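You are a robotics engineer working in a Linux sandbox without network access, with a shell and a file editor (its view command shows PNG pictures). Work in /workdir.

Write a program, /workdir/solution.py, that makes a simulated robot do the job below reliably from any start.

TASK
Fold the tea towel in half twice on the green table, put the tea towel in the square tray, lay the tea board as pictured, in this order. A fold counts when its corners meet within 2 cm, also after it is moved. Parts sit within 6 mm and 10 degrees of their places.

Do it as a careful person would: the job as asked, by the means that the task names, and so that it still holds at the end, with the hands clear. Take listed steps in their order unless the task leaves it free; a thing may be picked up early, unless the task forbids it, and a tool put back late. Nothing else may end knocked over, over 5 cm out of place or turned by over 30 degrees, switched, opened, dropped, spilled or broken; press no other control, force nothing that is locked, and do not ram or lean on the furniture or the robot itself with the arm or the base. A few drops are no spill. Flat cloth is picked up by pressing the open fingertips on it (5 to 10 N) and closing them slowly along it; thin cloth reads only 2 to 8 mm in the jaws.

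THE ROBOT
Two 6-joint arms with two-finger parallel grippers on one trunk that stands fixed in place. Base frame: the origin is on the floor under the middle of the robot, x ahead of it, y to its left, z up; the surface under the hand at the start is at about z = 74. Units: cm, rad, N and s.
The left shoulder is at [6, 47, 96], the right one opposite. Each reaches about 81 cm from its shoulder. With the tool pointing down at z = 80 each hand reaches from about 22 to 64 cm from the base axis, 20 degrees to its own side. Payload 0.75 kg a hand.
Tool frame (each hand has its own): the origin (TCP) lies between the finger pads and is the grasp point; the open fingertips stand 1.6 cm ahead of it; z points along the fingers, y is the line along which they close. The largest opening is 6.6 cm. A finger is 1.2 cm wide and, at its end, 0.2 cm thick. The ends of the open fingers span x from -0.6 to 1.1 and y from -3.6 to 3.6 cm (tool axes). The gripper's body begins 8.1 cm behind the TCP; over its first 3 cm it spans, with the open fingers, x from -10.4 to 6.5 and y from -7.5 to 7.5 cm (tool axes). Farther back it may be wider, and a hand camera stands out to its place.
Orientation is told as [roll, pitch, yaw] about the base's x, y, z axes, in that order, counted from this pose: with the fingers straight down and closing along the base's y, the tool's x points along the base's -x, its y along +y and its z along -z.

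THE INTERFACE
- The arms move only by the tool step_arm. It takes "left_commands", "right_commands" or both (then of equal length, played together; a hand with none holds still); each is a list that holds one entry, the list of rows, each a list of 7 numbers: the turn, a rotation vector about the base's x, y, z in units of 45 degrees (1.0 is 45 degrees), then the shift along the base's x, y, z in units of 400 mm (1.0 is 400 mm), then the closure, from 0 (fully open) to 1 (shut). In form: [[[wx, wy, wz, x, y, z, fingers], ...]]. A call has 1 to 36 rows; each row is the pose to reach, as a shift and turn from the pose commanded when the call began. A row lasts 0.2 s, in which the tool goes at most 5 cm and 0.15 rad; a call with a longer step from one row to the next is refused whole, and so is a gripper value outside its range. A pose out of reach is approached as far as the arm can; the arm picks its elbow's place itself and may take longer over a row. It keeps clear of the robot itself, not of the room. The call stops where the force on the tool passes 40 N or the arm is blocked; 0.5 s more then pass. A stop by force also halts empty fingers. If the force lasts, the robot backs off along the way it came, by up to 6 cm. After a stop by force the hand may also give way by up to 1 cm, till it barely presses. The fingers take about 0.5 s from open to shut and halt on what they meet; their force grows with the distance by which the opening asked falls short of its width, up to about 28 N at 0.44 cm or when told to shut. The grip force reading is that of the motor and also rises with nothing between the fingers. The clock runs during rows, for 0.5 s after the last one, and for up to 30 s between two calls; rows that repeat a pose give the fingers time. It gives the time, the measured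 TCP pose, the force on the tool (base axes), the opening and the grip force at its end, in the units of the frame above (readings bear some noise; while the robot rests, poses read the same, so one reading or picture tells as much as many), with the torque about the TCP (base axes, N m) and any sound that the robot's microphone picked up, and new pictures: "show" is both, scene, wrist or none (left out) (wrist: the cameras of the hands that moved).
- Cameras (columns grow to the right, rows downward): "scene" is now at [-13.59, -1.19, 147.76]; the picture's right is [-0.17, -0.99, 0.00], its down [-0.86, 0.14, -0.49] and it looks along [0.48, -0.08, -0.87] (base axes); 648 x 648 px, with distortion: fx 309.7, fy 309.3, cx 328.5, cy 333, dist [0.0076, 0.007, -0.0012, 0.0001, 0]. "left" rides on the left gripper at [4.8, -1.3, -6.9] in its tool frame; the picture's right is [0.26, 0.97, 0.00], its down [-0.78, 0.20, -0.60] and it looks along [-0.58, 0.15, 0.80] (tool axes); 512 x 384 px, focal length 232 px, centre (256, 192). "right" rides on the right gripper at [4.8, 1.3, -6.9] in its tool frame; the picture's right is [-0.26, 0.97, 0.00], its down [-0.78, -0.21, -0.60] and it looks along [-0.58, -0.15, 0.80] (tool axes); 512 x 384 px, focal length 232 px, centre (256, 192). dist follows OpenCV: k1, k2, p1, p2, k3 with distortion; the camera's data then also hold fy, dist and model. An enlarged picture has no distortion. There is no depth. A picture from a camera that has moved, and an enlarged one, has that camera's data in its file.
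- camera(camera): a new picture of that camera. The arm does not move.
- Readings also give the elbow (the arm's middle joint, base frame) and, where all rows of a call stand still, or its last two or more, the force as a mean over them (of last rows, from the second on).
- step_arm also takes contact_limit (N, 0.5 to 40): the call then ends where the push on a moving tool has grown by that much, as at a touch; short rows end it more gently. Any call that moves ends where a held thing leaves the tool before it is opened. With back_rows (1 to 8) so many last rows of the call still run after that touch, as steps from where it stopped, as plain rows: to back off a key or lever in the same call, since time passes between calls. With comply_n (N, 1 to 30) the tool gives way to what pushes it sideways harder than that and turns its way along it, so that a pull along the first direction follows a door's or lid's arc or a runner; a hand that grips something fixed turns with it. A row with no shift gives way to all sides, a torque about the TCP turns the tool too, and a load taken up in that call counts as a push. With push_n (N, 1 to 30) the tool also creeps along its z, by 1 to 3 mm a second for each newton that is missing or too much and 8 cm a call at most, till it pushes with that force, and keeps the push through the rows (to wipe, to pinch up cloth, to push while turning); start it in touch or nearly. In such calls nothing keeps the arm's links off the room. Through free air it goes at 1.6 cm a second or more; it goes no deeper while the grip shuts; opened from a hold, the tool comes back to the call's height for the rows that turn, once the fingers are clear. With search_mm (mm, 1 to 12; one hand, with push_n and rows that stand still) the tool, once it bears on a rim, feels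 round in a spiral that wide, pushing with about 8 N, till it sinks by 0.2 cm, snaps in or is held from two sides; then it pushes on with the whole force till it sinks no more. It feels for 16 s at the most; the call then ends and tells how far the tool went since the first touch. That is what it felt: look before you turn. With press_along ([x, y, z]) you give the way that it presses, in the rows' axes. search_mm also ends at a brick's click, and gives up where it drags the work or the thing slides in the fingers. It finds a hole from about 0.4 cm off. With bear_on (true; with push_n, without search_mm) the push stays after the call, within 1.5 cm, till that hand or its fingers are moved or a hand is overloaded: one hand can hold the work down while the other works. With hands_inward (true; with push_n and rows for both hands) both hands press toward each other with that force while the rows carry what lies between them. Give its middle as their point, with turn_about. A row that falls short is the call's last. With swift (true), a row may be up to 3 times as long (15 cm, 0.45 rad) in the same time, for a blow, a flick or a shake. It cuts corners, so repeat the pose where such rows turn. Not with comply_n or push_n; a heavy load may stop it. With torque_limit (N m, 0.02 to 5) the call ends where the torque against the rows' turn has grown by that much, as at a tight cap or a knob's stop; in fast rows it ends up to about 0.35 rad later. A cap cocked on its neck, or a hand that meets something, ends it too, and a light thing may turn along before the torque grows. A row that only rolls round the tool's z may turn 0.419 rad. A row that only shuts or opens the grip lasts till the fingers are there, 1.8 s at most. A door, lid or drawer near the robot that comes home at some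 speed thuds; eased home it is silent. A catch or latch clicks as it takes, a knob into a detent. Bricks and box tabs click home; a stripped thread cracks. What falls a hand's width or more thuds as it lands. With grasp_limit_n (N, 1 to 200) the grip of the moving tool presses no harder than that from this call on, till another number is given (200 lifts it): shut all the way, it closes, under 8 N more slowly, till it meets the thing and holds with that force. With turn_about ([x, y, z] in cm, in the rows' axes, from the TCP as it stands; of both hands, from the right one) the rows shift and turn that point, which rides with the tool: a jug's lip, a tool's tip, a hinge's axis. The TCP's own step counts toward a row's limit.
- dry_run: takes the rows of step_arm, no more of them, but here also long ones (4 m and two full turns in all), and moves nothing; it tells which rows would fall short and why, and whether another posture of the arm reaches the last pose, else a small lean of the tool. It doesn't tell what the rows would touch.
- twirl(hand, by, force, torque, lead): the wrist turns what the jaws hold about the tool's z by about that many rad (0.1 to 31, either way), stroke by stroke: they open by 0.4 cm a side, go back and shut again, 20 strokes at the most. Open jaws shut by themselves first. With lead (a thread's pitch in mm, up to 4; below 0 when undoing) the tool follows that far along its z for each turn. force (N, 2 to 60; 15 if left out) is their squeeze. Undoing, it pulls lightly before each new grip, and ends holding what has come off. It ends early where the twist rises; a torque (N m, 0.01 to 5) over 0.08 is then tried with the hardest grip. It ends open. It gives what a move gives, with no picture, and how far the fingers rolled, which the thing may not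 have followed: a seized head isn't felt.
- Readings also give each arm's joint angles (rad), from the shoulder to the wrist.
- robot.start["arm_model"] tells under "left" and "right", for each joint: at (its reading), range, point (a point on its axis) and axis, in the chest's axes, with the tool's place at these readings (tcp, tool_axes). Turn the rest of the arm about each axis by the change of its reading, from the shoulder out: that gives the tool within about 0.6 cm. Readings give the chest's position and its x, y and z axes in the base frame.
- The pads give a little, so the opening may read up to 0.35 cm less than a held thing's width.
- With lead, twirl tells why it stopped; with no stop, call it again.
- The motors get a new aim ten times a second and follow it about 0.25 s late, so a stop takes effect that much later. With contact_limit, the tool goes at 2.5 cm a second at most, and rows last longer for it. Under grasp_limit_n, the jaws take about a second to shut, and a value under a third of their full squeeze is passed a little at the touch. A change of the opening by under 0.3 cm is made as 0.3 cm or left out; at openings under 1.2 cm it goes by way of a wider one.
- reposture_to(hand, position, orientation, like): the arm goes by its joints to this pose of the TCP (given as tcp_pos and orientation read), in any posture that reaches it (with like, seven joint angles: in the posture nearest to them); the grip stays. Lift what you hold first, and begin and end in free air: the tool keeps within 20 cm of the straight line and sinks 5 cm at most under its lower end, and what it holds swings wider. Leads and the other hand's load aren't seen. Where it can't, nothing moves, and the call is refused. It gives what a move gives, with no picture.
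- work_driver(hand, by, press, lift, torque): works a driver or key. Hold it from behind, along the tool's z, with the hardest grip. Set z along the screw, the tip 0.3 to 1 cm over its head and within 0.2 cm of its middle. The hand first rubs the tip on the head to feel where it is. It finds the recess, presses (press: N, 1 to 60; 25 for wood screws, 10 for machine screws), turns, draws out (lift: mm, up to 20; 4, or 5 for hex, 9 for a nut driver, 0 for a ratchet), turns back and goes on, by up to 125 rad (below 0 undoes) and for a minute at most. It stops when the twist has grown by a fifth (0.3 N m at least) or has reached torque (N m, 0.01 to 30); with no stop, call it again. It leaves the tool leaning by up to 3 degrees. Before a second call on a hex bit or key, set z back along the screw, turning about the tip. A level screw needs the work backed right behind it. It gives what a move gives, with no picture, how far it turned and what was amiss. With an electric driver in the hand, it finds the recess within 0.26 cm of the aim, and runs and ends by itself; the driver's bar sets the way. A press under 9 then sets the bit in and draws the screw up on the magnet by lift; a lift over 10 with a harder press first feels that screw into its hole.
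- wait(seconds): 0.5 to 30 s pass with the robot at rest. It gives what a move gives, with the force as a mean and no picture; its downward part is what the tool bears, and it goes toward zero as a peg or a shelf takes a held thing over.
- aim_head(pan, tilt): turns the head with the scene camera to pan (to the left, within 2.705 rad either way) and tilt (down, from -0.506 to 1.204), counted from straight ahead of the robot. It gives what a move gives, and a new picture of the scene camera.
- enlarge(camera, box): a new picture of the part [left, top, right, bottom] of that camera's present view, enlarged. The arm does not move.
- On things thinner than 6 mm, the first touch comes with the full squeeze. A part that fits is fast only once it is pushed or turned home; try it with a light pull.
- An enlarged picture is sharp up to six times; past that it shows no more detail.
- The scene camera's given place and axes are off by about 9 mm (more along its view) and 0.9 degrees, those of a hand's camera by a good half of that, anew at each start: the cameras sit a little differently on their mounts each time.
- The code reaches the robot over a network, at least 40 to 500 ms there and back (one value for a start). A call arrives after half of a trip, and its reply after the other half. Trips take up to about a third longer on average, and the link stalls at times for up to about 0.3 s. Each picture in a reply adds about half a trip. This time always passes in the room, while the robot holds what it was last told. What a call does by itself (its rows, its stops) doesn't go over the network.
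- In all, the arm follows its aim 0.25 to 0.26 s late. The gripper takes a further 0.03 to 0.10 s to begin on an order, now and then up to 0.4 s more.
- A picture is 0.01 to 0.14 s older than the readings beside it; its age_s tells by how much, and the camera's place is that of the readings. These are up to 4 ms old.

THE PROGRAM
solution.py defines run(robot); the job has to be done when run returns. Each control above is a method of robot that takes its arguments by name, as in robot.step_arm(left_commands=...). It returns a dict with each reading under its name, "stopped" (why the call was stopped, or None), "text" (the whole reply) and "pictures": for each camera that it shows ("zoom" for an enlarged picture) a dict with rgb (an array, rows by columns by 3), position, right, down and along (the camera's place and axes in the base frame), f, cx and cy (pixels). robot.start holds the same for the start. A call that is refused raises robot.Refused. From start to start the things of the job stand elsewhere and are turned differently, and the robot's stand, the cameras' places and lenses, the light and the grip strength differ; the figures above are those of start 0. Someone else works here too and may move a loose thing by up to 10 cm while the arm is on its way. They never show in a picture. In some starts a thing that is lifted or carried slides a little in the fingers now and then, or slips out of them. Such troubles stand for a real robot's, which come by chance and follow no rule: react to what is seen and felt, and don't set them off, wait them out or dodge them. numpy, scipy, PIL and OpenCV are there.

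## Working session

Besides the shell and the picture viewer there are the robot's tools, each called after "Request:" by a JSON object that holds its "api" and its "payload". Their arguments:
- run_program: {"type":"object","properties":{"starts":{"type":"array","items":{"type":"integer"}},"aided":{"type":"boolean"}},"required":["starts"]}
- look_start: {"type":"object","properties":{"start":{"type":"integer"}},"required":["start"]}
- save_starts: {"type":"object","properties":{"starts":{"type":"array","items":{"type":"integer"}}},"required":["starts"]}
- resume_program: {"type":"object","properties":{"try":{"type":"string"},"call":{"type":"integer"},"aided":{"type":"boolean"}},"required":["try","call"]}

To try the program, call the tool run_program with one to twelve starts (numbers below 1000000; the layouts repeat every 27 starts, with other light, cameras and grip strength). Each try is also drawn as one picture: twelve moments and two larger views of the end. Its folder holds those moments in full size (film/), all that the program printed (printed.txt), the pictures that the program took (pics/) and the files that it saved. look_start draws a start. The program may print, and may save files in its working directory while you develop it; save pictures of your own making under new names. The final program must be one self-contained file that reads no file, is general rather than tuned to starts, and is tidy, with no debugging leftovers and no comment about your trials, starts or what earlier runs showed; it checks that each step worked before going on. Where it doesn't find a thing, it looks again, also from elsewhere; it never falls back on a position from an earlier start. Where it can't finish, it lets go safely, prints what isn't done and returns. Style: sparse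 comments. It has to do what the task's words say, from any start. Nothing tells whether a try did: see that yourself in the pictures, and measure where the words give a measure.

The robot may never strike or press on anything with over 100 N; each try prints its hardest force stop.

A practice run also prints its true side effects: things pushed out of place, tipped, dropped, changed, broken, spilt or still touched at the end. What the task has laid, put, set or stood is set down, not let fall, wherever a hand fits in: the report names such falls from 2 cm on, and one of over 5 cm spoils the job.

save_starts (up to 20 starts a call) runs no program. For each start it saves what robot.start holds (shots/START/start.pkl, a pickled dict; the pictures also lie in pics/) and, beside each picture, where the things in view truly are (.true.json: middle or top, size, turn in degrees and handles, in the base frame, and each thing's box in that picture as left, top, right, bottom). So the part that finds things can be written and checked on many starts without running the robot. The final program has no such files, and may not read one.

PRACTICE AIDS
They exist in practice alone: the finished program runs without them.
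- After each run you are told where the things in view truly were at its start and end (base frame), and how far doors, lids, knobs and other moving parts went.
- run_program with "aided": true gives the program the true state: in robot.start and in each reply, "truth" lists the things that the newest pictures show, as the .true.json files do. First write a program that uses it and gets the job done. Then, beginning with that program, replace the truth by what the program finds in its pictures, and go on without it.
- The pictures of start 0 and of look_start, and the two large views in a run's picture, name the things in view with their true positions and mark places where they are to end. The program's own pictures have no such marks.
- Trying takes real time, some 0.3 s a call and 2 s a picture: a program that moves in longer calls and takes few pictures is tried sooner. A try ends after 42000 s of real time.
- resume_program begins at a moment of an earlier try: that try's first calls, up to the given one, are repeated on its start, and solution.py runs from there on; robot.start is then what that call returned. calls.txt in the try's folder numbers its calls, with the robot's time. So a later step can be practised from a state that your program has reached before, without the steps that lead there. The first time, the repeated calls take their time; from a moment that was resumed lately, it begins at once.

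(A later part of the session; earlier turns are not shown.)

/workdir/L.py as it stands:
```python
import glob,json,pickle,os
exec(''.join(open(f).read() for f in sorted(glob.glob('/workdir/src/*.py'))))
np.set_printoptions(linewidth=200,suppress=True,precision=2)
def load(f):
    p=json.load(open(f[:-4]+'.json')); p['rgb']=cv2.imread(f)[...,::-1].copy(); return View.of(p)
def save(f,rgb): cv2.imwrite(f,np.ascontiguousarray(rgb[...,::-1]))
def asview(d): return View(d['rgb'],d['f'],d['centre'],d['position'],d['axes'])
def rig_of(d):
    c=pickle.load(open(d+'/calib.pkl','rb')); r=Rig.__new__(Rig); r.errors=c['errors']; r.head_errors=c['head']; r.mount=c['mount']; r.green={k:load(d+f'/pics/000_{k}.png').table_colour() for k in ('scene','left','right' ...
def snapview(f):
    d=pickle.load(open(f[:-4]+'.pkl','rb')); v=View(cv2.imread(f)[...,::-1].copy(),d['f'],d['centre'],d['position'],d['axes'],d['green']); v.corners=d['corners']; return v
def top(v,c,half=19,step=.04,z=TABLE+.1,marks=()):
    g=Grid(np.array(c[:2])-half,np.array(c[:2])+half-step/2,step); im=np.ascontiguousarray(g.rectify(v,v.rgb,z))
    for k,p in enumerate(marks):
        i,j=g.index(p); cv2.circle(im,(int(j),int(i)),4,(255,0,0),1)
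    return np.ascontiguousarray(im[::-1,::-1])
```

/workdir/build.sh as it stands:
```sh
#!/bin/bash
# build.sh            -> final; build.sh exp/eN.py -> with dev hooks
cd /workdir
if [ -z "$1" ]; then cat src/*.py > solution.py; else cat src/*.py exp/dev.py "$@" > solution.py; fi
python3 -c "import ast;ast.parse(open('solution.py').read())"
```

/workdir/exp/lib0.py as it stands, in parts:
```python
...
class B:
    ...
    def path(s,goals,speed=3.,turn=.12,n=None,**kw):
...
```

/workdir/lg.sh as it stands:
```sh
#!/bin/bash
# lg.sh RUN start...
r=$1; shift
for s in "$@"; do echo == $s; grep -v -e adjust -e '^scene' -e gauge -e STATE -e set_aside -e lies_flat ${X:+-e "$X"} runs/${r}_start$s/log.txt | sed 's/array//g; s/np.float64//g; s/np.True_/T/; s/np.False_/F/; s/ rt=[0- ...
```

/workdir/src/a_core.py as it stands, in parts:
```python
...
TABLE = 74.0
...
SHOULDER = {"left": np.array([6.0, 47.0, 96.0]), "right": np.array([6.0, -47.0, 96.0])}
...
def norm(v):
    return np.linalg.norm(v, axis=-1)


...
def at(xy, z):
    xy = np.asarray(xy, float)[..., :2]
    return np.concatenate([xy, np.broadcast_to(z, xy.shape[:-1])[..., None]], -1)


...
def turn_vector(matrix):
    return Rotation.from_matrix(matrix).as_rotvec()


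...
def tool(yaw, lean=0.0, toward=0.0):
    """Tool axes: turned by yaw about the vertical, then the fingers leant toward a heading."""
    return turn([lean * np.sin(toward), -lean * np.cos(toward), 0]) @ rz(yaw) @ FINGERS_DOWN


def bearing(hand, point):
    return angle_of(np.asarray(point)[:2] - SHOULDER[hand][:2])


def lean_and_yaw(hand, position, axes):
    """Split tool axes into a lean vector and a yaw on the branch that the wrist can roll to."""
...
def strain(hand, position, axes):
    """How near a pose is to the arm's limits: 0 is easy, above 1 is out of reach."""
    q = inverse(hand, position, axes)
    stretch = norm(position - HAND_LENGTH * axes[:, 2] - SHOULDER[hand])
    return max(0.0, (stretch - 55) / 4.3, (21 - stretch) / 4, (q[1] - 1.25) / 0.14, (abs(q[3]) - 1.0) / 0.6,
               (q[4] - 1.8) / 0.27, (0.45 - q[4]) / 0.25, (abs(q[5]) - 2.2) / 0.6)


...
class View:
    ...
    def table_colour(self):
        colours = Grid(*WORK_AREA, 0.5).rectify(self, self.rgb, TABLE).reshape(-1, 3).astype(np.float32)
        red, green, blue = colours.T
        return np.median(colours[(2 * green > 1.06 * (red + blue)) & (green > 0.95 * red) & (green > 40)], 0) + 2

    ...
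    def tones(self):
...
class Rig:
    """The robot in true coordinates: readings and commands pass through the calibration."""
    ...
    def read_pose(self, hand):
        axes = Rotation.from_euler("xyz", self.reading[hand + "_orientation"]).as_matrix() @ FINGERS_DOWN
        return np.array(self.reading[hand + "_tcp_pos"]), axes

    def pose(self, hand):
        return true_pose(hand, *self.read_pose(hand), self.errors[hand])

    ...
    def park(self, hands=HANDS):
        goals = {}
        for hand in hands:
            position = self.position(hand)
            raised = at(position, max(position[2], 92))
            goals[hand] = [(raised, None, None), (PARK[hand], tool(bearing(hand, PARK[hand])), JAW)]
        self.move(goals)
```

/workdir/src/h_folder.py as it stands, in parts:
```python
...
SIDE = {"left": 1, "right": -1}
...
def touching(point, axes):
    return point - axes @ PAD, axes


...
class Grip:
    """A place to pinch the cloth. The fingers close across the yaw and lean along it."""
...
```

View /workdir/pics/a.png

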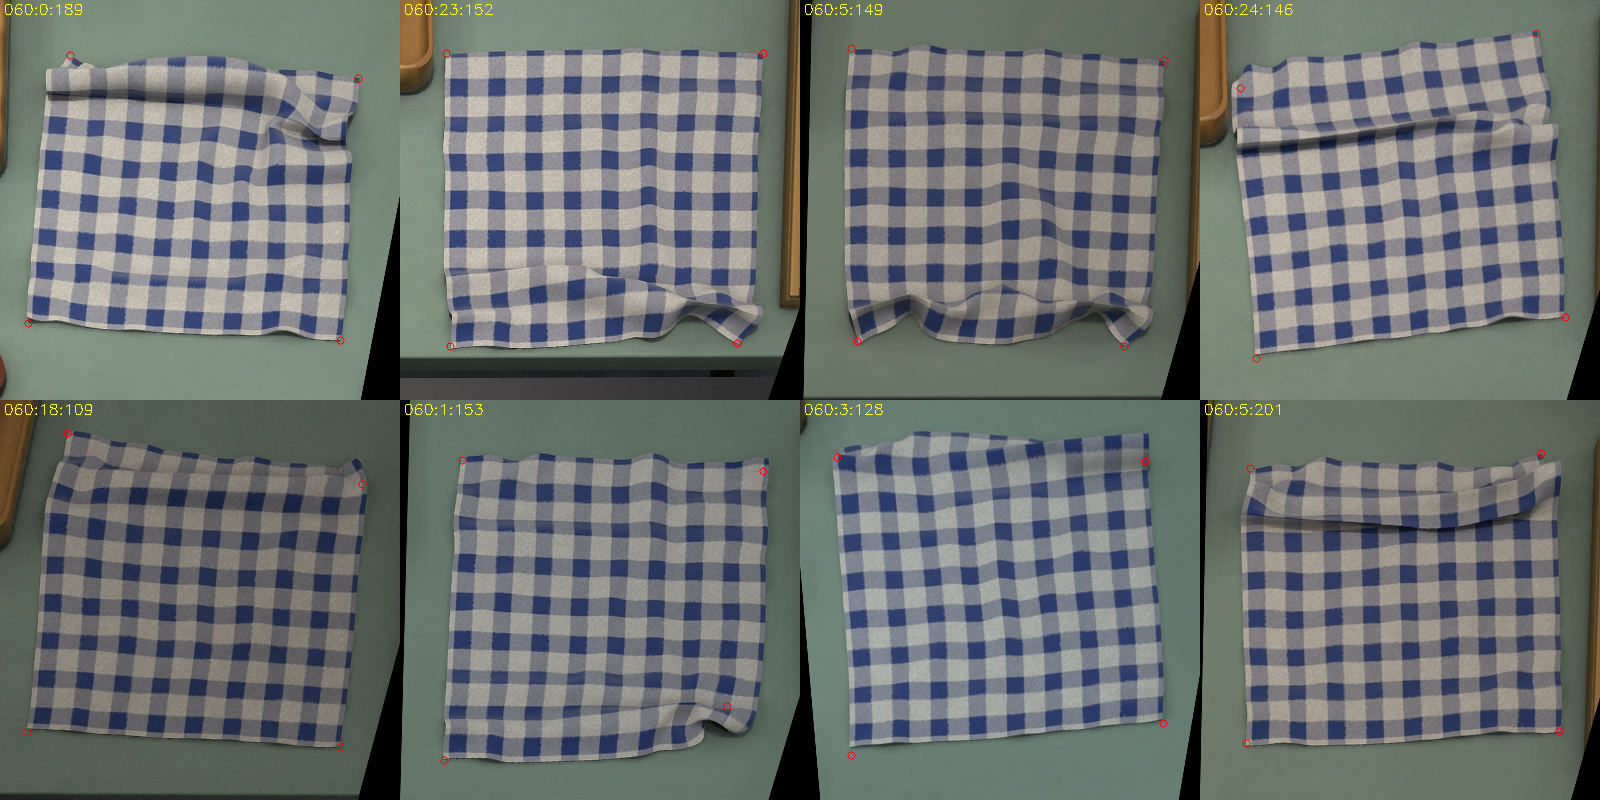

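```bash
cd /workdir && W=250 ./lg.sh 060 23 | grep -v flaws | tail -22; cat runs/060_start21/printed.txt | tail -12; ls runs/060_start21 runs/060_start21/pics | head -50; cat runs/060_start21/log.txt
```

```text
#106 t=174.4 SNAP [[35.6, -11.4, 0.1], [39.4, -20.5, 0.1], [50.2, -27.0, 0.1], [51.0, -6.0, 0.1]] top 80.1
 plan 22.4 (1, F)
#112 t=191.9 pinch True [('left', ([ 45.85, -11.22]), 304, 42, 'tip-aim', ([ 0.35, -0.1 , 0.36]), 0.2), ('right', ([ 47.66, -22.3 ]), 69, 30, 'tip-aim', ([-0.3 , -0.03, 0.4 ]), 0.2)]
#114-121 t=208.3 stretch -> 22.25
#130 t=224.5 SNAP [[35.0, -4.8, 0.1], [33.9, -33.2, 0.1], [53.9, -35.3, 0.3], [52.9, -7.3, 0.1]] top 77.9
 plan 33.9 (-1, T)
#141 t=259.9 pinch True [('left', ([38.29, -9.12]), -95, 42, 'tip-aim', ([-0.04, 0.33, 0.36]), 0.2), ('right', ([ 37.5, -28.9]), 89, 0, 'tip-aim', ([-0.5 , -0.29, 0.2 ]), 0.58)]
#152 t=281.2 SNAP [[25.1, -7.6, 0.1], [25.4, -33.4, 0.1], [51.5, -35.7, 0.1], [51.5, -7.2, 0.1]] top 77.1
 plan 34.1 (1, F)
#163 t=306.6 pinch True [('left', ([ 26.95, -11.17]), -9, 42, 'tip-aim', ([-0.09, 0.84, 6.34]), 1.91), ('right', ([ 46.94, -10.6 ]), -180, 0, 'tip-aim', ([-0.44, -0.35, 0.18]), 0.2)]
#165-165 t=314.2 stretch -> 19.59
#166-171 t=334.8 trail right -> None
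#165-171 t=334.8 put_down -> None
#176 t=335.9 SNAP [[41.0, -25.2, 1.5], [45.5, -26.1, 0.2], [38.6, -26.7, 0.1], [43.4, -15.0, 1.8]] top 78.6
 plan 14.0 (-1, F)
#187 t=364.0 pinch True [('left', ([ 44.19, -13.73]), -72, 48, 'tip-aim', ([ 0.47, -0.04, 0.72]), 0.29), ('right', ([ 51.82, -24.38]), 152, 12, 'tip-aim', ([-0.3 , -0.27, 0.32]), 0.17)]
#189-194 t=378.0 stretch -> 19.75
#203 t=394.0 SNAP [[28.1, -29.7, 0.1], [36.9, -31.5, 2.3], [32.1, -5.4, 1.3], [28.0, -9.3, 1.8]] top 77.9
 plan 28.4 (1, T)
#209 t=415.6 pinch True [('left', ([ 32.21, -17.75]), 286, 42, 'tip-aim', ([ 0.38, -0.17, 0.48]), 0.17), ('right', ([ 35.01, -29.85]), 97, 22, 'tip-aim', ([-0.06, 0.04, 0.38]), 0.2)]
#211-215 t=432.5 put_down -> None
#220 t=433.7 SNAP [[42.7, -20.4, 0.1], [46.5, -30.2, 0.9], [48.2, -13.3, 0.1], [44.2, -6.3, 0.1]] top 79.0
  File "solution.py", line 2179, in run
    robot,rig,scene=begin(robot); watch_folder(); trace(Porter,'set_aside')
                    ~~~~~^^^^^^^
  File "solution.py", line 2075, in begin
    scene=Scene(rig,board,rig.calibrated('scene',pano)); dump_cal(rig,board,pano=pano.__dict__)
  File "solution.py", line 839, in __init__
    self.study(view)
    ~~~~~~~~~~^^^^^^
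  File "solution.py", line 851, in study
    raise Trouble("the tray is not in sight")
<run_path>.Trouble: the tray is not in sight
runs/060_start21:
calls.txt
film
film.png
log.txt
pics
printed.txt
solution.py

runs/060_start21/pics:
000_left.json
000_left.png
000_right.json
000_right.png
000_scene.json
000_scene.png
002_scene.json
002_scene.png
003_zoom.json
003_zoom.png
004_zoom.json
004_zoom.png
005_zoom.json
005_zoom.png
008_zoom.json
008_zoom.png
009_zoom.json
009_zoom.png
012_zoom.json
012_zoom.png
013_zoom.json
013_zoom.png
015_zoom.json
015_zoom.png
017_zoom.json
017_zoom.png
019_zoom.json
019_zoom.png
020_zoom.json
020_zoom.png
023_zoom.json
023_zoom.png
024_zoom.json
024_zoom.png
adjust [ 42.56 -30.25   4.71] ['s', 'l', 'r'] [0.39 0.35 0.26]
adjust [ 42.24 -30.56   4.72] ['s', 'l', 'r', 'l', 'r'] [0.2  0.7  0.5  0.7  0.34]
adjust [ 42.4  -30.89   4.73] ['s', 'l', 'r', 'l', 'r', 'l', 'r'] [0.16 0.44 0.72 1.31 0.61 1.63 1.09]
adjust [ 42.39 -30.96   4.72] ['s', 'l', 'r', 'l', 'r', 'l', 'r', 'l', 'r'] [0.15 0.46 0.98 1.01 0.64 1.71 1.26 1.19 0.95]
adjust [ 42.39 -30.95   4.72] ['s', 'l', 'r', 'l', 'r', 'l', 'r', 'l', 'r', 'l', 'r'] [0.15 0.69 1.01 1.49 0.82 1.74 1.31 1.42 0.84 0.94 0.54]
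```

```bash
cd /workdir && cat src/b_board.py; cat fake.py
```

```text
# ---------------------------------------------------------------- the tea board, also the calibration target

BOARD_SIZE = np.array([20.0, 30.0])
DECK = TABLE + 1.6
POT_RING = np.array([0.0, 8.8])
STAND_RINGS = np.array([[0.0, -3.0], [4.8, -10.0], [-4.8, -10.0]])


def board_marks():
    """Points and tangents along the board's four rings and four slots, in its own frame."""
    angles = np.linspace(0, 2 * np.pi, 48, endpoint=False)
    points, tangents = [], []
    for centre, radius in [(POT_RING, 3.138)] + [(ring, 3.235) for ring in STAND_RINGS]:
        points.append(at(centre + radius * heading(angles), DECK + 0.13))
        tangents.append(at(heading(angles + np.pi / 2), 0.0))
    for k in range(4):
        points.append(at(np.c_[np.linspace(-6.3, 6.3, 10), np.full(10, 1.4 + k)], DECK + 0.01))
        tangents.append(np.tile([1.0, 0.0, 0.0], (10, 1)))
    return np.vstack(points), np.vstack(tangents)


MARKS, MARK_TANGENTS = board_marks()
ON_RING = np.arange(len(MARKS)) < 4 * 48


def on_board(board, points):
    """From the frame of a thing at (x, y, yaw) to the base frame."""
    points = np.asarray(points, float)
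    n = points.shape[-1]
    return points @ rz(board[2])[:n, :n].T + at(board, 0.0)[:n]


def probe_marks(view, board, reach):
    """Find the dark line nearest to each mark: its pixel, its normal, and whether it shows."""
    rgb = view.rgb.astype(np.float32)
    green = cv2.GaussianBlur(rgb[..., 1], (0, 0), 0.6) + 4
    level = np.log(green)
    wood = ((rgb[..., 0] > 1.2 * rgb[..., 2]) & (rgb[..., 1] > 18) & (rgb[..., 1] > 0.53 * rgb[..., 0]))
    wood = wood.astype(np.float32)
    points = on_board(board, MARKS)
    pixels = view.project(points)
    normals = unit(view.project(on_board(board, MARKS + 0.01 * MARK_TANGENTS)) - pixels)[:, ::-1] * [1, -1]
    scale = view.pixels_per_cm(points)[:, None]
    steps, width = np.linspace(-reach, reach, 81) * scale, 0.3 * scale + 1

    def across(image, offsets):
        return sample(image, pixels[:, None] + offsets[..., None] * normals[:, None])

    ridge = (np.minimum(across(level, steps - width), across(level, steps + width))
             - sum(across(level, steps + k * width / 3) for k in (-1, 0, 1)) / 3)
    ridge *= np.minimum(across(wood, steps - width), across(wood, steps + width))
    found = np.take_along_axis(steps, ridge.argmax(1)[:, None], 1)
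    for _ in range(2):
        offsets = found + np.linspace(-1, 1, 21) * width
        profile = across(green, offsets) + 1e-3
        ground = profile[:, :1] + (profile[:, -1:] - profile[:, :1]) * np.linspace(0, 1, 21)
        dark = np.clip(0.9 - profile / ground, 1e-9, None)
        found = (dark * offsets).sum(1, keepdims=True) / dark.sum(1, keepdims=True)
    return pixels + found * normals, normals, (ridge.max(1) > 0.22) & view.inside(pixels, 4)


def ring_votes(view, grid):
    rgb = grid.rectify(view, view.rgb, DECK + 0.13).astype(np.float32) + 4
    rgb = cv2.GaussianBlur(rgb, (0, 0), 0.7)
    redness = np.log(rgb[..., 0] / rgb[..., 1]) - 0.5 * np.log(rgb[..., 1])
    size = int(1.1 / grid.step) | 1
    thin = cv2.morphologyEx(redness, cv2.MORPH_TOPHAT, np.ones((size, size), np.uint8))
    thin = np.minimum(thin, 0.6) * (rgb[..., 0] > 1.3 * rgb[..., 1])
    return grid.ring_mean(thin, 2.85, 3.5) - grid.ring_mean(thin, 1.0, 2.4)


def search_board(view, grid, yaws):
    """The (x, y, yaw) at which the four rings show best, and how well."""
    votes = ring_votes(view, grid)
    best, board = -1.0, None
    for yaw in yaws:
        shifts = on_board([0, 0, yaw], np.vstack([POT_RING, STAND_RINGS])) / grid.step
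        total = sum(cv2.warpAffine(votes, np.c_[np.eye(2), -shift[::-1]], grid.shape[::-1]) for shift in shifts)
        if total.max() > best:
            best, board = total.max(), np.append(grid.peak(total), yaw)
    return board, best


def fit_marks(moved, size):
    """Fit the parameters of moved(x) -> (view, board) to the marks; gives them and their covariance."""
    x = np.zeros(size)
    for reach in (1.0, 0.7, 0.5, 0.4, 0.3, 0.25):
        view, board = moved(x)
        pixels, normals, seen = probe_marks(view, board, reach)
        seen &= ON_RING | (reach < 0.45)
        if seen.sum() < 30:
            return None

        def misfit(x):
            camera, place = moved(x)
            return ((camera.project(on_board(place, MARKS[seen])) - pixels[seen]) * normals[seen]).sum(1)

        scale = np.median(view.pixels_per_cm(on_board(board, MARKS)))
        fit = least_squares(misfit, x, loss="soft_l1" if reach > 0.45 else "cauchy", f_scale=0.2 * reach * scale)
        x = fit.x
    if np.sum(np.abs(fit.fun) < 0.07 * scale) < 70:
        return None
    return x, np.linalg.inv(fit.jac.T @ fit.jac + 1e-6 * np.eye(size)) * (0.05 * scale) ** 2


def camera_on_board(view, board):
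    """Pose of a camera in the board's frame, from the marks alone, with its covariance."""
    centre, origin = at([0, 0], DECK), np.zeros(3)
    grid, yaws = Grid(board[:2] - 26, board[:2] + 26, 0.2), board[2] + np.radians(np.arange(-12, 13, 3))
    sight = unit(at(board, DECK) - view.position)
    across = unit(np.cross(sight, UP))
    tilts = [turn(nod * across + roll * sight) for nod in np.linspace(-0.14, 0.14, 9) for roll in (-0.07, 0, 0.07)]
    guesses = [view.placed(view.position, tilt @ view.axes) for tilt in tilts]
    found = [(guess, *search_board(guess, grid, yaws)) for guess in guesses]
    for guess, seen, _ in sorted(found, key=lambda entry: -entry[2])[:3]:
        position, axes = rz(-seen[2]) @ (guess.position - at(seen, 0.0)), rz(-seen[2]) @ guess.axes

        def moved(x):
            return view.placed(centre + turn(x[:3]) @ (position - centre) + x[3:], turn(x[:3]) @ axes), origin

        fit = fit_marks(moved, 6)
        if fit is not None:
            camera = moved(fit[0])[0]
            lever = np.eye(6)
            lever[3:, :3] = np.cross(np.eye(3), camera.position - centre).T
            return camera.position, camera.axes, lever @ fit[1] @ lever.T
    return None


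def adjust(rig, sightings, board):
    """Solve for the errors of both arms and all cameras, and for the board's place."""
    spread = np.r_[ARM_SPREAD, ARM_SPREAD, [0.015] * 3, [1.0] * 3, 5.0, 5.0, 0.3]
    usual = np.r_[ARM_USUAL, ARM_USUAL, np.zeros(9)]
    part = {"left": slice(0, 18), "right": slice(18, 36), "scene": slice(36, 42)}
    jitter = np.diag([0.001] * 3 + [0.03] * 3) ** 2
    weights = [np.linalg.cholesky(np.linalg.inv(cov + jitter)).T for _, _, (_, _, cov) in sightings]

    def misfit(x):
        place, out = board + x[42:], [(x - usual) / spread]
        for (camera, view, (position, axes, _)), weight in zip(sightings, weights):
            p, a = rig.true_camera(camera, view, x[part[camera]])
            back = rz(-place[2])
            out.append(weight @ np.r_[turn_vector(back @ a @ axes.T), back @ (p - at(place, 0.0)) - position])
        return np.concatenate(out)

    fit = least_squares(misfit, usual, x_scale=spread)
    rig.errors = {hand: fit.x[part[hand]] for hand in HANDS}
    rig.head_errors = fit.x[part["scene"]]
    return board + fit.x[42:], norm(fit.fun[45:].reshape(-1, 6))


def facing(position, target, off_axis, spin):
    """Tool axes that show the hand camera a target at an angle from the fingers."""
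    sight = unit(target - position - 7 * UP)
    return turn(sight * spin) @ rz(angle_of(sight)) @ ry(off_axis - np.arccos(-sight[2])) @ FINGERS_DOWN


# Per view: x, y (for the right hand from the board), z, the angle off the fingers, the roll about the line of sight.
CALIBRATION_VIEWS = [
    {"left": (30, 8, 100, 0.25, -0.6), "right": (6, 2, 100, 0.2, -1.0)},
    {"left": (50, 35, 99, 0.4, -1.1), "right": (-19, 6, 96, 0.6, -1.1)},
    {"left": (26, 39, 105, 0.4, 0.5), "right": (-19, 12, 93, 0.2, -0.3)},
    {"left": (51, 6, 102, 0.5, 0.9), "right": (-11, -11, 93, 0.2, 0.7)},
    {"left": (28, 6, 100, 0.6, 1.2), "right": (4, -13, 99, 0.2, 0.8)},
]


def calibrate(rig, panorama):
    """Look at the board with all cameras from several postures; gives the board's place."""
    board, _ = search_board(panorama, Grid(*WORK_AREA, 0.2), np.radians(np.arange(0, 360, 3)))
    sighting = camera_on_board(panorama, board)
    if sighting is None:
        raise Trouble("the tea board is not in sight")
    sightings = [("scene", panorama, sighting)]
    for views in CALIBRATION_VIEWS:
        goals = {}
        for hand, (x, y, z, off_axis, spin) in views.items():
            position = at(np.array([x, y]) + (board[:2] if hand == "right" else 0), z)
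            goals[hand] = [(position, facing(position, at(board, DECK), off_axis, spin), JAW)]
        rig.move(goals)
        for hand in HANDS:
            known = any(camera == hand for camera, _, _ in sightings)
            view = rig.raw_look(hand, on_board(board, MARKS), 4 if known else 12)
            sighting = camera_on_board(rig.calibrated(hand, view), board)
            if sighting is not None:
                sightings.append((hand, view, sighting))
        board, misfits = adjust(rig, sightings, board)
    while misfits.max() > 8 and len(sightings) > 9:
        sightings.pop(1 + int(np.argmax(misfits[1:])))
        board, misfits = adjust(rig, sightings, board)
    if misfits.max() > 8 or any(sum(camera == hand for camera, _, _ in sightings) < 4 for hand in HANDS):
        raise Trouble("the views of the tea board do not agree")
    return board
from L import *
from plans import things
import time
KN={'cup stand':STAND,'celadon cup':CUP,'small clay pot':POT,'steel infuser':INFUSER,'clay lid':LID}
def fake_scene(s):
    T=things(s); S=Scene.__new__(Scene); S.loose=[]; S.laid=[]; S.clutter=np.full(MAP.shape,TABLE)
    for t in T:
        n=t['name']; c=t.get('centre',t.get('top')); pl=np.array([c[0],c[1],np.radians(t.get('yaw',0))])
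        if n in KN: S.loose.append(Thing(KN[n],at(c,TABLE),pl[2] if 'pot' in n else 0.))
        elif n=='basket': S.tray=pl
        elif 'tea board' in n: S.board=pl
        elif n=='green table': S.ground=within(pl,np.array(t['size'])+[0,2.5],MAP.xy); tab=c
        elif 'towel' in n:
            S.towel=fill_hull(np.zeros(MAP.shape,np.uint8),np.stack(MAP.index(np.array(t['corners']+t['own_corners'])),-1)[:,::-1])>0
    S.clutter[(MAP.xy[...,0]>tab[0]+14)&(MAP.xy[...,1]>tab[1]-44)&(MAP.xy[...,1]<tab[1]-2)]=TABLE+30
    S.clutter[(MAP.xy[...,1]>tab[1]+23)]=TABLE+2
    return S
def goals(b):
    G=[Thing(STAND,at(on_board(b,r),DECK)) for r in STAND_RINGS]; G.sort(key=lambda g:g.foot[1])
    G+=[Thing(CUP,g.foot+.8*UP) for g in G]; p=at(on_board(b,POT_RING),DECK)
    return G+[Thing(POT,p,b[2]),Thing(INFUSER,p+2.25*UP),Thing(LID,p+5.3*UP)]
if __name__=='__main__':
  for s in range(27):
    t0=time.time(); S=fake_scene(s); S.towel[:]=False; P=Porter(None,S); out=[]
    for g in goals(S.board):
        c=[t for t in S.loose if t.kind is g.kind]
        if not c: out.append('MISSING'); continue
        t=min(c,key=lambda t:norm(t.foot-g.foot)); o=''
        for k in range(4):
            stop,pl=P.next_leg(t,g) or (None,None)
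            if stop is None: o+='FAIL'; break
            r=carry_route(S,t,stop,pl); o+=f'{pl.hand[0]}{np.degrees(pl.lean):.0f}({pl.cost:.1f},h{max(x[0][2] for x in r)-grasp_pose(Thing(t.kind,at([0,0],TABLE)),pl.lean,0)[0][2]:.0f},s{max(strain(pl.hand,*x[:2]) for x in r):.1f})'; t.foot,t.yaw=stop.foot,stop.yaw
            if stop is g: break
        S.loose.remove(t); S.laid.append(t); out.append(g.kind.name[-3:]+':'+o)
    print(s,' '.join(out),round(time.time()-t0),flush=True)
```

```bash
cd /workdir && cat > /tmp/w.py <<'E'
import os,sys; os.chdir('/workdir'); sys.path.insert(0,'/workdir')
from L import *
d='runs/060_start21/pics/'
g=load(d+'000_scene.png').table_colour(); print(g)
ims=[]
for n in ('003','004','005'):
    v=load(d+n+'_zoom.png'); v.green=g; w=v.tones['wood']>0; o=v.rgb.copy(); o[w]=[255,0,255]; ims.append(np.vstack([v.rgb,o]))
save('pics/a.png',cv2.resize(np.hstack(ims),None,fx=.7,fy=.7))
E
python3 /tmp/w.py; ls runs/060_start23/pics | tail -30 | tr '\n' ' '; grep -n "" runs/060_start23/calls.txt | sed -n 156,166p | cut -c1-250
```

```text
[80. 92. 79.]
182_zoom.json 182_zoom.png 183_zoom.json 183_zoom.png 184_zoom.json 184_zoom.png 208_zoom.json 208_zoom.png 209_zoom.json 209_zoom.png 210_zoom.json 210_zoom.png 211_zoom.json 211_zoom.png 238_zoom.json 238_zoom.png 239_zoom.json 239_zoom.png 240_zoom.json 240_zoom.png 241_zoom.json 241_zoom.png 256_zoom.json 256_zoom.png 257_zoom.json 257_zoom.png 258_zoom.json 258_zoom.png 259_zoom.json 259_zoom.png 156:156 295.4 s step_arm
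157:157 297.2 s step_arm
158:158 299.6 s step_arm
159:159 301.6 s step_arm
160:160 302.8 s step_arm
161:161 303.9 s step_arm
162:162 304.9 s step_arm
163:163 306.6 s step_arm
164:164 308.1 s step_arm
165:165 314.2 s step_arm
166:166 318.3 s step_arm
```

View /workdir/pics/a.png

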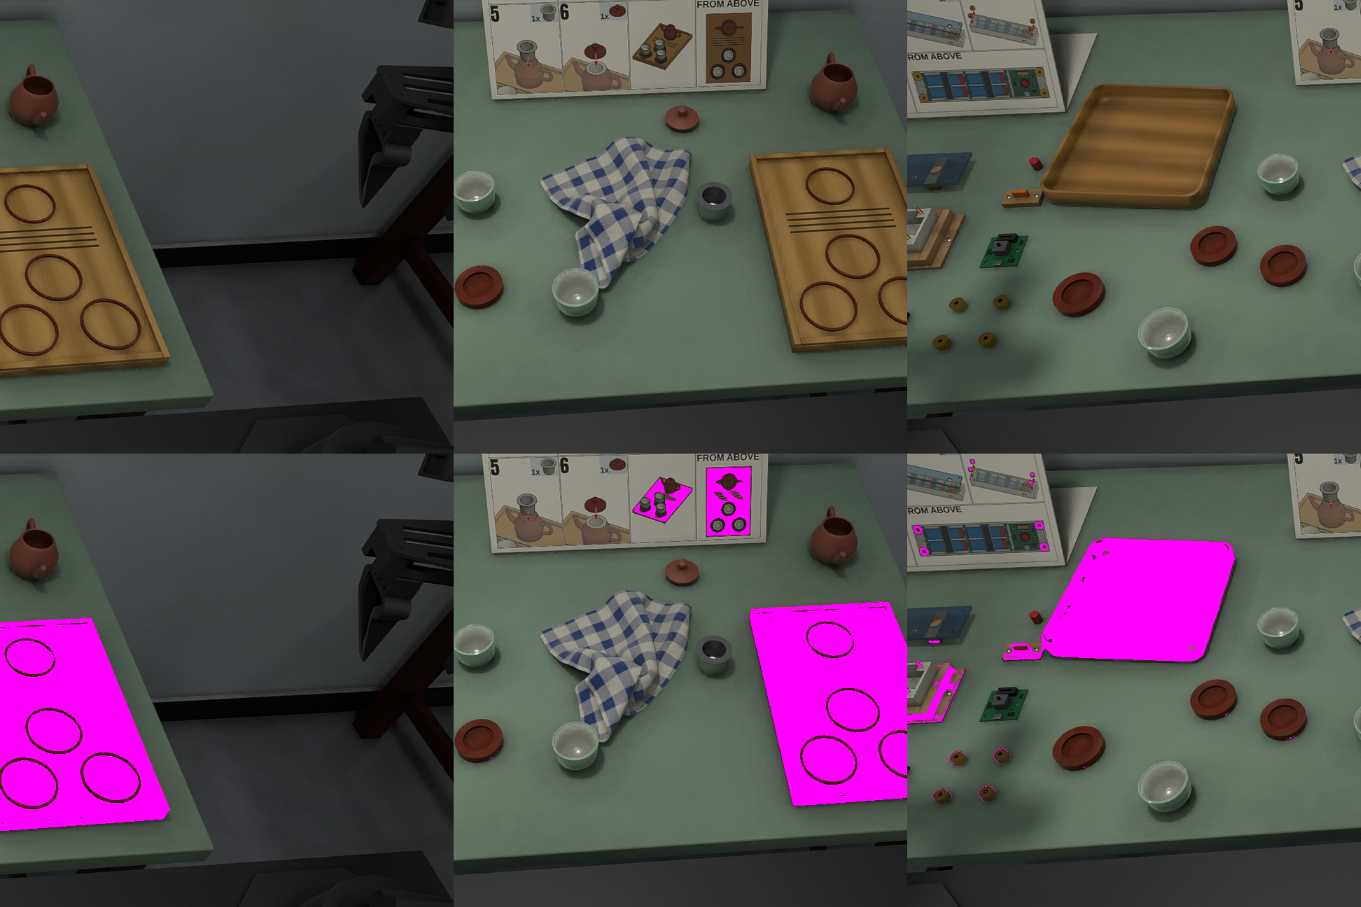

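```bash
cd /workdir && grep -rl "dry_run" exp/*.py | head; grep -rh -i "fall short\|falls short\|fell short" runs/*/printed.txt runs/*/log.txt 2>/dev/null | cut -c1-420 | sort | uniq -c | sort -rn | head -12; grep -n "stopped" runs/060_start23/log.txt | head
```

```text
(no output)
```

```bash
cd /workdir && cat > exp/e25.py <<'E'
def rows_to(rig,hand,steps):
    p0,a0=rig.read_pose(hand); out=[]; last=np.r_[p0,lean_and_yaw(hand,p0,a0)]
    return [[[*(turn_vector(a@a0.T)/(np.pi/4)).tolist(),*((p-p0)/40).tolist(),0.0] for p,a in steps]]
def run(robot):
    rig=Rig(robot); rig.park()
    g=Grip(np.array([26.95,-11.17]),np.radians(-9),np.radians(42))
    t=time.time()
    r=robot.dry_run(left_commands=rows_to(rig,'left',[g.pose(h) for h in (15,10,6,4,2,0)])); print(r['text'],[k for k in r],time.time()-t)
    for yaw in (-40,0,40):
        r=robot.dry_run(left_commands=rows_to(rig,'left',[(np.array([22.8,33.7,z]),tool(np.radians(yaw))) for z in (90,84,80,77,75.5)])); print(r['text'])
E
./build.sh exp/e25.py; grep -n "22.8\|81\.[3-9]" runs/013_start4/log.txt | head -20 | cut -c1-220
```

```text
6:scene [ 40.8  -20.34   1.61] [42.11 38.61  1.66] [('pot', array([ 72.48, -31.32]), np.float64(1.0)), ('cup stand', array([30.04, 16.68]), np.float64(0.95)), ('cup stand', array([31.76,  6.08]), np.float64(0.92)), ('cup
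56:   #80 observe cup stand exp [22.8  33.76 74.  ] seen-exp [-0.04 -0.04  0.  ] true-exp [-0.1 -0.1  0. ] tilt 0 proof 0.91 yaw 0.00 open 6.59
63:#78-86 t=136.0 rt=261 take cup stand[22.8  33.76 74.  ]y0.00p0.63 <left c0.3 l0 320>300> -> False
64:#78-86 t=136.0 rt=261 carry cup stand[22.8  33.76 74.  ]y0.00p0.63 cup stand[28.  2. 74.]y0.00p0.00 <left c0.3 l0 320>300> -> False
81:   #111 observe cup stand exp [22.8  33.76 74.  ] seen-exp [-0.08 -0.04  0.  ] true-exp [-0.1 -0.1  0. ] tilt 0 proof 0.90 yaw 0.00 open 6.59
88:#109-117 t=171.8 rt=322 take cup stand[22.8  33.76 74.  ]y0.00p0.63 <left c0.3 l0 320>300> -> False
89:#109-117 t=171.8 rt=322 carry cup stand[22.8  33.76 74.  ]y0.00p0.63 cup stand[28.  2. 74.]y0.00p0.00 <left c0.3 l0 320>300> -> False
90:   #123 observe cup stand exp [22.8  33.76 74.  ] seen-exp [-0.04 -0.08  0.  ] true-exp [-0.1 -0.1  0. ] tilt 0 proof 0.89 yaw 0.00 open 6.59
97:#121-129 t=186.2 rt=349 take cup stand[22.8  33.76 74.  ]y0.00p0.64 <left c0.3 l0 320>300> -> False
98:#121-129 t=186.2 rt=349 carry cup stand[22.8  33.76 74.  ]y0.00p0.64 cup stand[28.  2. 74.]y0.00p0.00 <left c0.3 l0 320>300> -> False
99:   #135 observe cup stand exp [22.8  33.76 74.  ] seen-exp [-0.04 -0.08  0.  ] true-exp [-0.1 -0.1  0. ] tilt 0 proof 0.92 yaw 0.00 open 6.59
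114:#133-149 t=208.7 rt=383 take cup stand[22.8  33.76 74.  ]y0.00p0.62 <left c0.3 l0 320>300> -> False
115:#133-149 t=208.7 rt=383 carry cup stand[22.8  33.76 74.  ]y0.00p0.62 cup stand[28.  2. 74.]y0.00p0.00 <left c0.3 l0 320>300> -> False
116:   #155 observe cup stand exp [22.8  33.76 74.  ] seen-exp [-0.04 -0.04  0.  ] true-exp [-0.1 -0.1  0. ] tilt 0 proof 0.94 yaw 0.00 open 6.59
130:#153-168 t=230.3 rt=418 take cup stand[22.8  33.76 74.  ]y0.00p0.62 <left c0.3 l0 320>300> -> False
131:#153-168 t=230.3 rt=418 carry cup stand[22.8  33.76 74.  ]y0.00p0.62 cup stand[28.  2. 74.]y0.00p0.00 <left c0.3 l0 320>300> -> False
132:   #174 observe cup stand exp [22.8  33.76 74.  ] seen-exp [-0.08 -0.08  0.  ] true-exp [-0.1 -0.1  0. ] tilt 0 proof 0.90 yaw 0.00 open 6.59
147:#172-188 t=252.8 rt=456 take cup stand[22.8  33.76 74.  ]y0.00p0.61 <left c0.3 l0 320>300> -> False
148:#172-188 t=252.8 rt=456 carry cup stand[22.8  33.76 74.  ]y0.00p0.61 cup stand[28.  2. 74.]y0.00p0.00 <left c0.3 l0 320>300> -> False
```

Request:
{"api": "run_program", "payload": {"starts": [4], "aided": true}}

```text
start 4: the program ran to its end; ended at 4 s after 5 calls; force stops 0; side effects: none; picture: runs/063_start4/film.png
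truly, at the start (base frame, cm): tea towel middle [46.6, 3.1, 75.8], its own corners [[40.7, 10.4, 74.1], [41.5, 0.7, 74.1], [55.8, -5.5, 74.1], [55.4, 13.5, 74.1]], 34% lying open; green table top [53.8, 30.0, 74.0], turned 90.0 degrees; basket top [41.5, 38.1, 74.5], turned -85.0 degrees; bamboo tea board middle [40.7, -20.4, 75.1], turned 92.0 degrees; cup stand middle [22.6, 33.6, 74.6], turned 172.0 degrees; celadon cup middle [60.9, 22.3, 76.0], turned 113.0 degrees; cup stand middle [31.6, 6.0, 74.6], turned 159.0 degrees; celadon cup middle [52.8, 20.5, 76.0], turned -7.0 degrees; cup stand middle [29.8, 16.6, 74.6], turned -100.0 degrees; celadon cup middle [39.4, 17.8, 76.0], turned 163.0 degrees; small clay pot middle [72.2, -31.2, 76.8], turned 138.0 degrees; steel infuser middle [44.8, -39.0, 75.8], turned -159.0 degrees; clay lid middle [60.8, -14.1, 75.5], turned -99.0 degrees; square tray middle [41.5, 38.1, 75.5], turned -85.0 degrees; orange fuse middle [47.3, 55.5, 75.1], turned -90.0 degrees; circuit board middle [38.8, 55.5, 75.0], turned -90.0 degrees
truly, at the end (base frame, cm): tea towel middle [46.6, 3.1, 75.8], its own corners [[40.7, 10.4, 74.1], [41.5, 0.7, 74.1], [55.8, -5.5, 74.1], [55.4, 13.5, 74.1]], 34% lying open; green table top [53.8, 30.0, 74.0], turned 90.0 degrees; basket top [41.5, 38.1, 74.5], turned -85.0 degrees; bamboo tea board middle [40.7, -20.4, 75.1], turned 92.0 degrees; cup stand middle [22.6, 33.6, 74.6], turned 172.0 degrees; celadon cup middle [60.9, 22.3, 76.0], turned 113.0 degrees; cup stand middle [31.6, 6.0, 74.6], turned 159.0 degrees; celadon cup middle [52.8, 20.5, 76.0], turned -7.0 degrees; cup stand middle [29.8, 16.6, 74.6], turned -100.0 degrees; celadon cup middle [39.4, 17.8, 76.0], turned 163.0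 degrees; small clay pot middle [72.2, -31.2, 76.8], turned 138.0 degrees; steel infuser middle [44.8, -39.0, 75.8], turned -159.0 degrees; clay lid middle [60.8, -14.1, 75.5], turned -99.0 degrees; thumb nut middle [30.8, 53.0, 74.5], turned -90.0 degrees; thumb nut middle [25.8, 53.0, 74.5], turned -90.0 degrees; thumb nut middle [30.8, 58.0, 74.5], turned -90.0 degrees
left hand would fall short: row 4, 5, 6 (row 4: the arm would meet the robot's body; short by 1.7 cm and 0.0 rad; no clear posture reaches the last pose from here) ['stopped', 'text', 'left hand would fall short', 'truth', 'pictures'] 1.1042852401733398
left hand would fall short: row 3, 4, 5 (row 3: the arm would meet the robot's body; short by 0.5 cm and 0.0 rad; no clear posture reaches the last pose from here; it does with the tool turned by [-0.017, 0.262, 0.0] rad about the base axes)
left hand would fall short: row 5 (row 5: the arm would meet the robot's body; short by 0.8 cm and 0.0 rad; no clear posture reaches the last pose from here; it does with the tool turned by [-0.192, 0.192, 0.0] rad about the base axes)
left hand would fall short: row 3, 4, 5 (row 3: the arm would meet the robot's body; short by 0.6 cm and 0.0 rad; no clear posture reaches the last pose from here; it does with the tool turned by [0.017, 0.262, 0.0] rad about the base axes)
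```

```bash
cd /workdir && cat > exp/e25.py <<'E'
import os,json
def rows_to(rig,hand,steps):
    p0,a0=rig.read_pose(hand)
    return [[[*(turn_vector(a@a0.T)/(np.pi/4)).tolist(),*((p-p0)/40).tolist(),0.0] for p,a in steps]]
def run(robot):
    rig=Rig(robot); rig.park(); s=int(os.getcwd().split('start')[-1]) if 'start' in os.getcwd() else 0
    rng=np.random.default_rng(s); t0=time.time(); out=[]; H=(24,20,16,13,10,8,6,4.5,3,1.5,0)
    hand='left' if s%2==0 else 'right'; sd=SIDE[hand]
    while time.time()-t0<330:
        xy=np.array([rng.uniform(20,42),sd*rng.uniform(-28,56)]); b=bearing(hand,xy); yaw=b+rng.uniform(-1.9,1.9)
        lean=rng.choice([0,rng.uniform(0,1.0),rng.uniform(0.4,1.0)]); tw=rng.choice([yaw,b+rng.uniform(-1.2,1.2),yaw+np.pi*(lean<0.6)])
        steps=[touching(at(xy,TABLE+h),tool(yaw,lean,tw)) for h in H]
        if max(strain(hand,*p) for p in steps[3:])>1: continue
        w=steps[-1][0]-20*steps[-1][1][:,2]
        if norm(w[:2])>30 and norm((w-SHOULDER[hand])[:2])>27: continue
        steps=[p for p in steps if strain(hand,*p)<=1]
        try: r=robot.dry_run(**{hand+'_commands':rows_to(rig,hand,steps)})
        except robot.Refused as e: continue
        out.append((hand,steps,r['text']))
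    pickle.dump(out,open('dry.pkl','wb')); print(len(out))
E
./build.sh exp/e25.py
```

```text
(no output)
```

Request:
{"api": "run_program", "payload": {"starts": [4,5], "aided": true}}

```text
start 4: the program ran to its end; ended at 141 s after 553 calls; force stops 0; side effects: none; picture: runs/064_start4/film.png
truly, at the start (base frame, cm): tea towel middle [46.6, 3.1, 75.8], its own corners [[40.7, 10.4, 74.1], [41.5, 0.7, 74.1], [55.8, -5.5, 74.1], [55.4, 13.5, 74.1]], 34% lying open; green table top [53.8, 30.0, 74.0], turned 90.0 degrees; basket top [41.5, 38.1, 74.5], turned -85.0 degrees; bamboo tea board middle [40.7, -20.4, 75.1], turned 92.0 degrees; cup stand middle [22.6, 33.6, 74.6], turned 172.0 degrees; celadon cup middle [60.9, 22.3, 76.0], turned 113.0 degrees; cup stand middle [31.6, 6.0, 74.6], turned 159.0 degrees; celadon cup middle [52.8, 20.5, 76.0], turned -7.0 degrees; cup stand middle [29.8, 16.6, 74.6], turned -100.0 degrees; celadon cup middle [39.4, 17.8, 76.0], turned 163.0 degrees; small clay pot middle [72.2, -31.2, 76.8], turned 138.0 degrees; steel infuser middle [44.8, -39.0, 75.8], turned -159.0 degrees; clay lid middle [60.8, -14.1, 75.5], turned -99.0 degrees; square tray middle [41.5, 38.1, 75.5], turned -85.0 degrees; orange fuse middle [47.3, 55.5, 75.1], turned -90.0 degrees; circuit board middle [38.8, 55.5, 75.0], turned -90.0 degrees
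truly, at the end (base frame, cm): tea towel middle [46.6, 3.1, 75.8], its own corners [[40.7, 10.4, 74.1], [41.5, 0.7, 74.1], [55.8, -5.5, 74.1], [55.4, 13.5, 74.1]], 34% lying open; green table top [53.8, 30.0, 74.0], turned 90.0 degrees; basket top [41.5, 38.1, 74.5], turned -85.0 degrees; bamboo tea board middle [40.7, -20.4, 75.1], turned 92.0 degrees; cup stand middle [22.6, 33.6, 74.6], turned 172.0 degrees; celadon cup middle [60.9, 22.3, 76.0], turned 113.0 degrees; cup stand middle [31.6, 6.0, 74.6], turned 159.0 degrees; celadon cup middle [52.8, 20.5, 76.0], turned -7.0 degrees; cup stand middle [29.8, 16.6, 74.6], turned -100.0 degrees; celadon cup middle [39.4, 17.8, 76.0], turned 163.0 degrees; small clay pot middle [72.2, -31.2, 76.8], turned 138.0 degrees; steel infuser middle [44.8, -39.0, 75.8], turned -159.0 degrees; clay lid middle [60.8, -14.1, 75.5], turned -99.0 degrees; thumb nut middle [30.8, 53.0, 74.5], turned -90.0 degrees; thumb nut middle [25.8, 53.0, 74.5], turned -90.0 degrees; thumb nut middle [30.8, 58.0, 74.5], turned -90.0 degrees
552

start 5: the program ran to its end; ended at 112 s after 717 calls; force stops 0; side effects: none; picture: runs/064_start5/film.png
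truly, at the start (base frame, cm): tea towel middle [51.6, -11.9, 75.8], its own corners [[45.7, -4.6, 74.1], [46.5, -14.3, 74.1], [60.8, -20.5, 74.1], [60.4, -1.5, 74.1]], 34% lying open; green table top [58.8, 15.0, 74.0], turned 90.0 degrees; basket top [59.4, 11.7, 74.5], turned -6.0 degrees; bamboo tea board middle [42.8, -43.1, 75.1], turned -92.0 degrees; cup stand middle [35.9, 31.9, 74.6], turned 167.0 degrees; celadon cup middle [51.8, 33.2, 76.0], turned 112.0 degrees; cup stand middle [39.7, 22.2, 74.6], turned -88.0 degrees; celadon cup middle [39.3, -3.4, 76.0], turned 90.0 degrees; cup stand middle [37.5, -14.5, 74.6], turned 176.0 degrees; celadon cup middle [40.8, 11.3, 76.0], turned -113.0 degrees; small clay pot middle [72.7, -46.0, 76.8], turned 111.0 degrees; steel infuser middle [65.5, -32.0, 75.8], turned -68.0 degrees; clay lid middle [46.0, -21.0, 75.5], turned 93.0 degrees; square tray middle [59.4, 11.7, 75.5], turned -6.0 degrees
truly, at the end (base frame, cm): tea towel middle [51.6, -11.9, 75.8], its own corners [[45.7, -4.6, 74.1], [46.5, -14.3, 74.1], [60.8, -20.5, 74.1], [60.4, -1.5, 74.1]], 34% lying open; green table top [58.8, 15.0, 74.0], turned 90.0 degrees; basket top [59.4, 11.7, 74.5], turned -6.0 degrees; bamboo tea board middle [42.8, -43.1, 75.1], turned -92.0 degrees; cup stand middle [35.9, 31.9, 74.6], turned 167.0 degrees; celadon cup middle [51.8, 33.2, 76.0], turned 112.0 degrees; cup stand middle [39.7, 22.2, 74.6], turned -88.0 degrees; celadon cup middle [39.3, -3.4, 76.0], turned 90.0 degrees; cup stand middle [37.5, -14.5, 74.6], turned 176.0 degrees; celadon cup middle [40.8, 11.3, 76.0], turned -113.0 degrees; small clay pot middle [72.7, -46.0, 76.8], turned 111.0 degrees; steel infuser middle [65.5, -32.0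, 75.8], turned -68.0 degrees; clay lid middle [46.0, -21.0, 75.5], turned 93.0 degrees; thumb nut middle [30.8, 43.0, 74.5], turned -90.0 degrees; cell clamp middle [32.8, 49.2, 74.4], turned -90.0 degrees; thumb nut middle [35.8, 43.0, 74.5], turned -90.0 degrees
716
```

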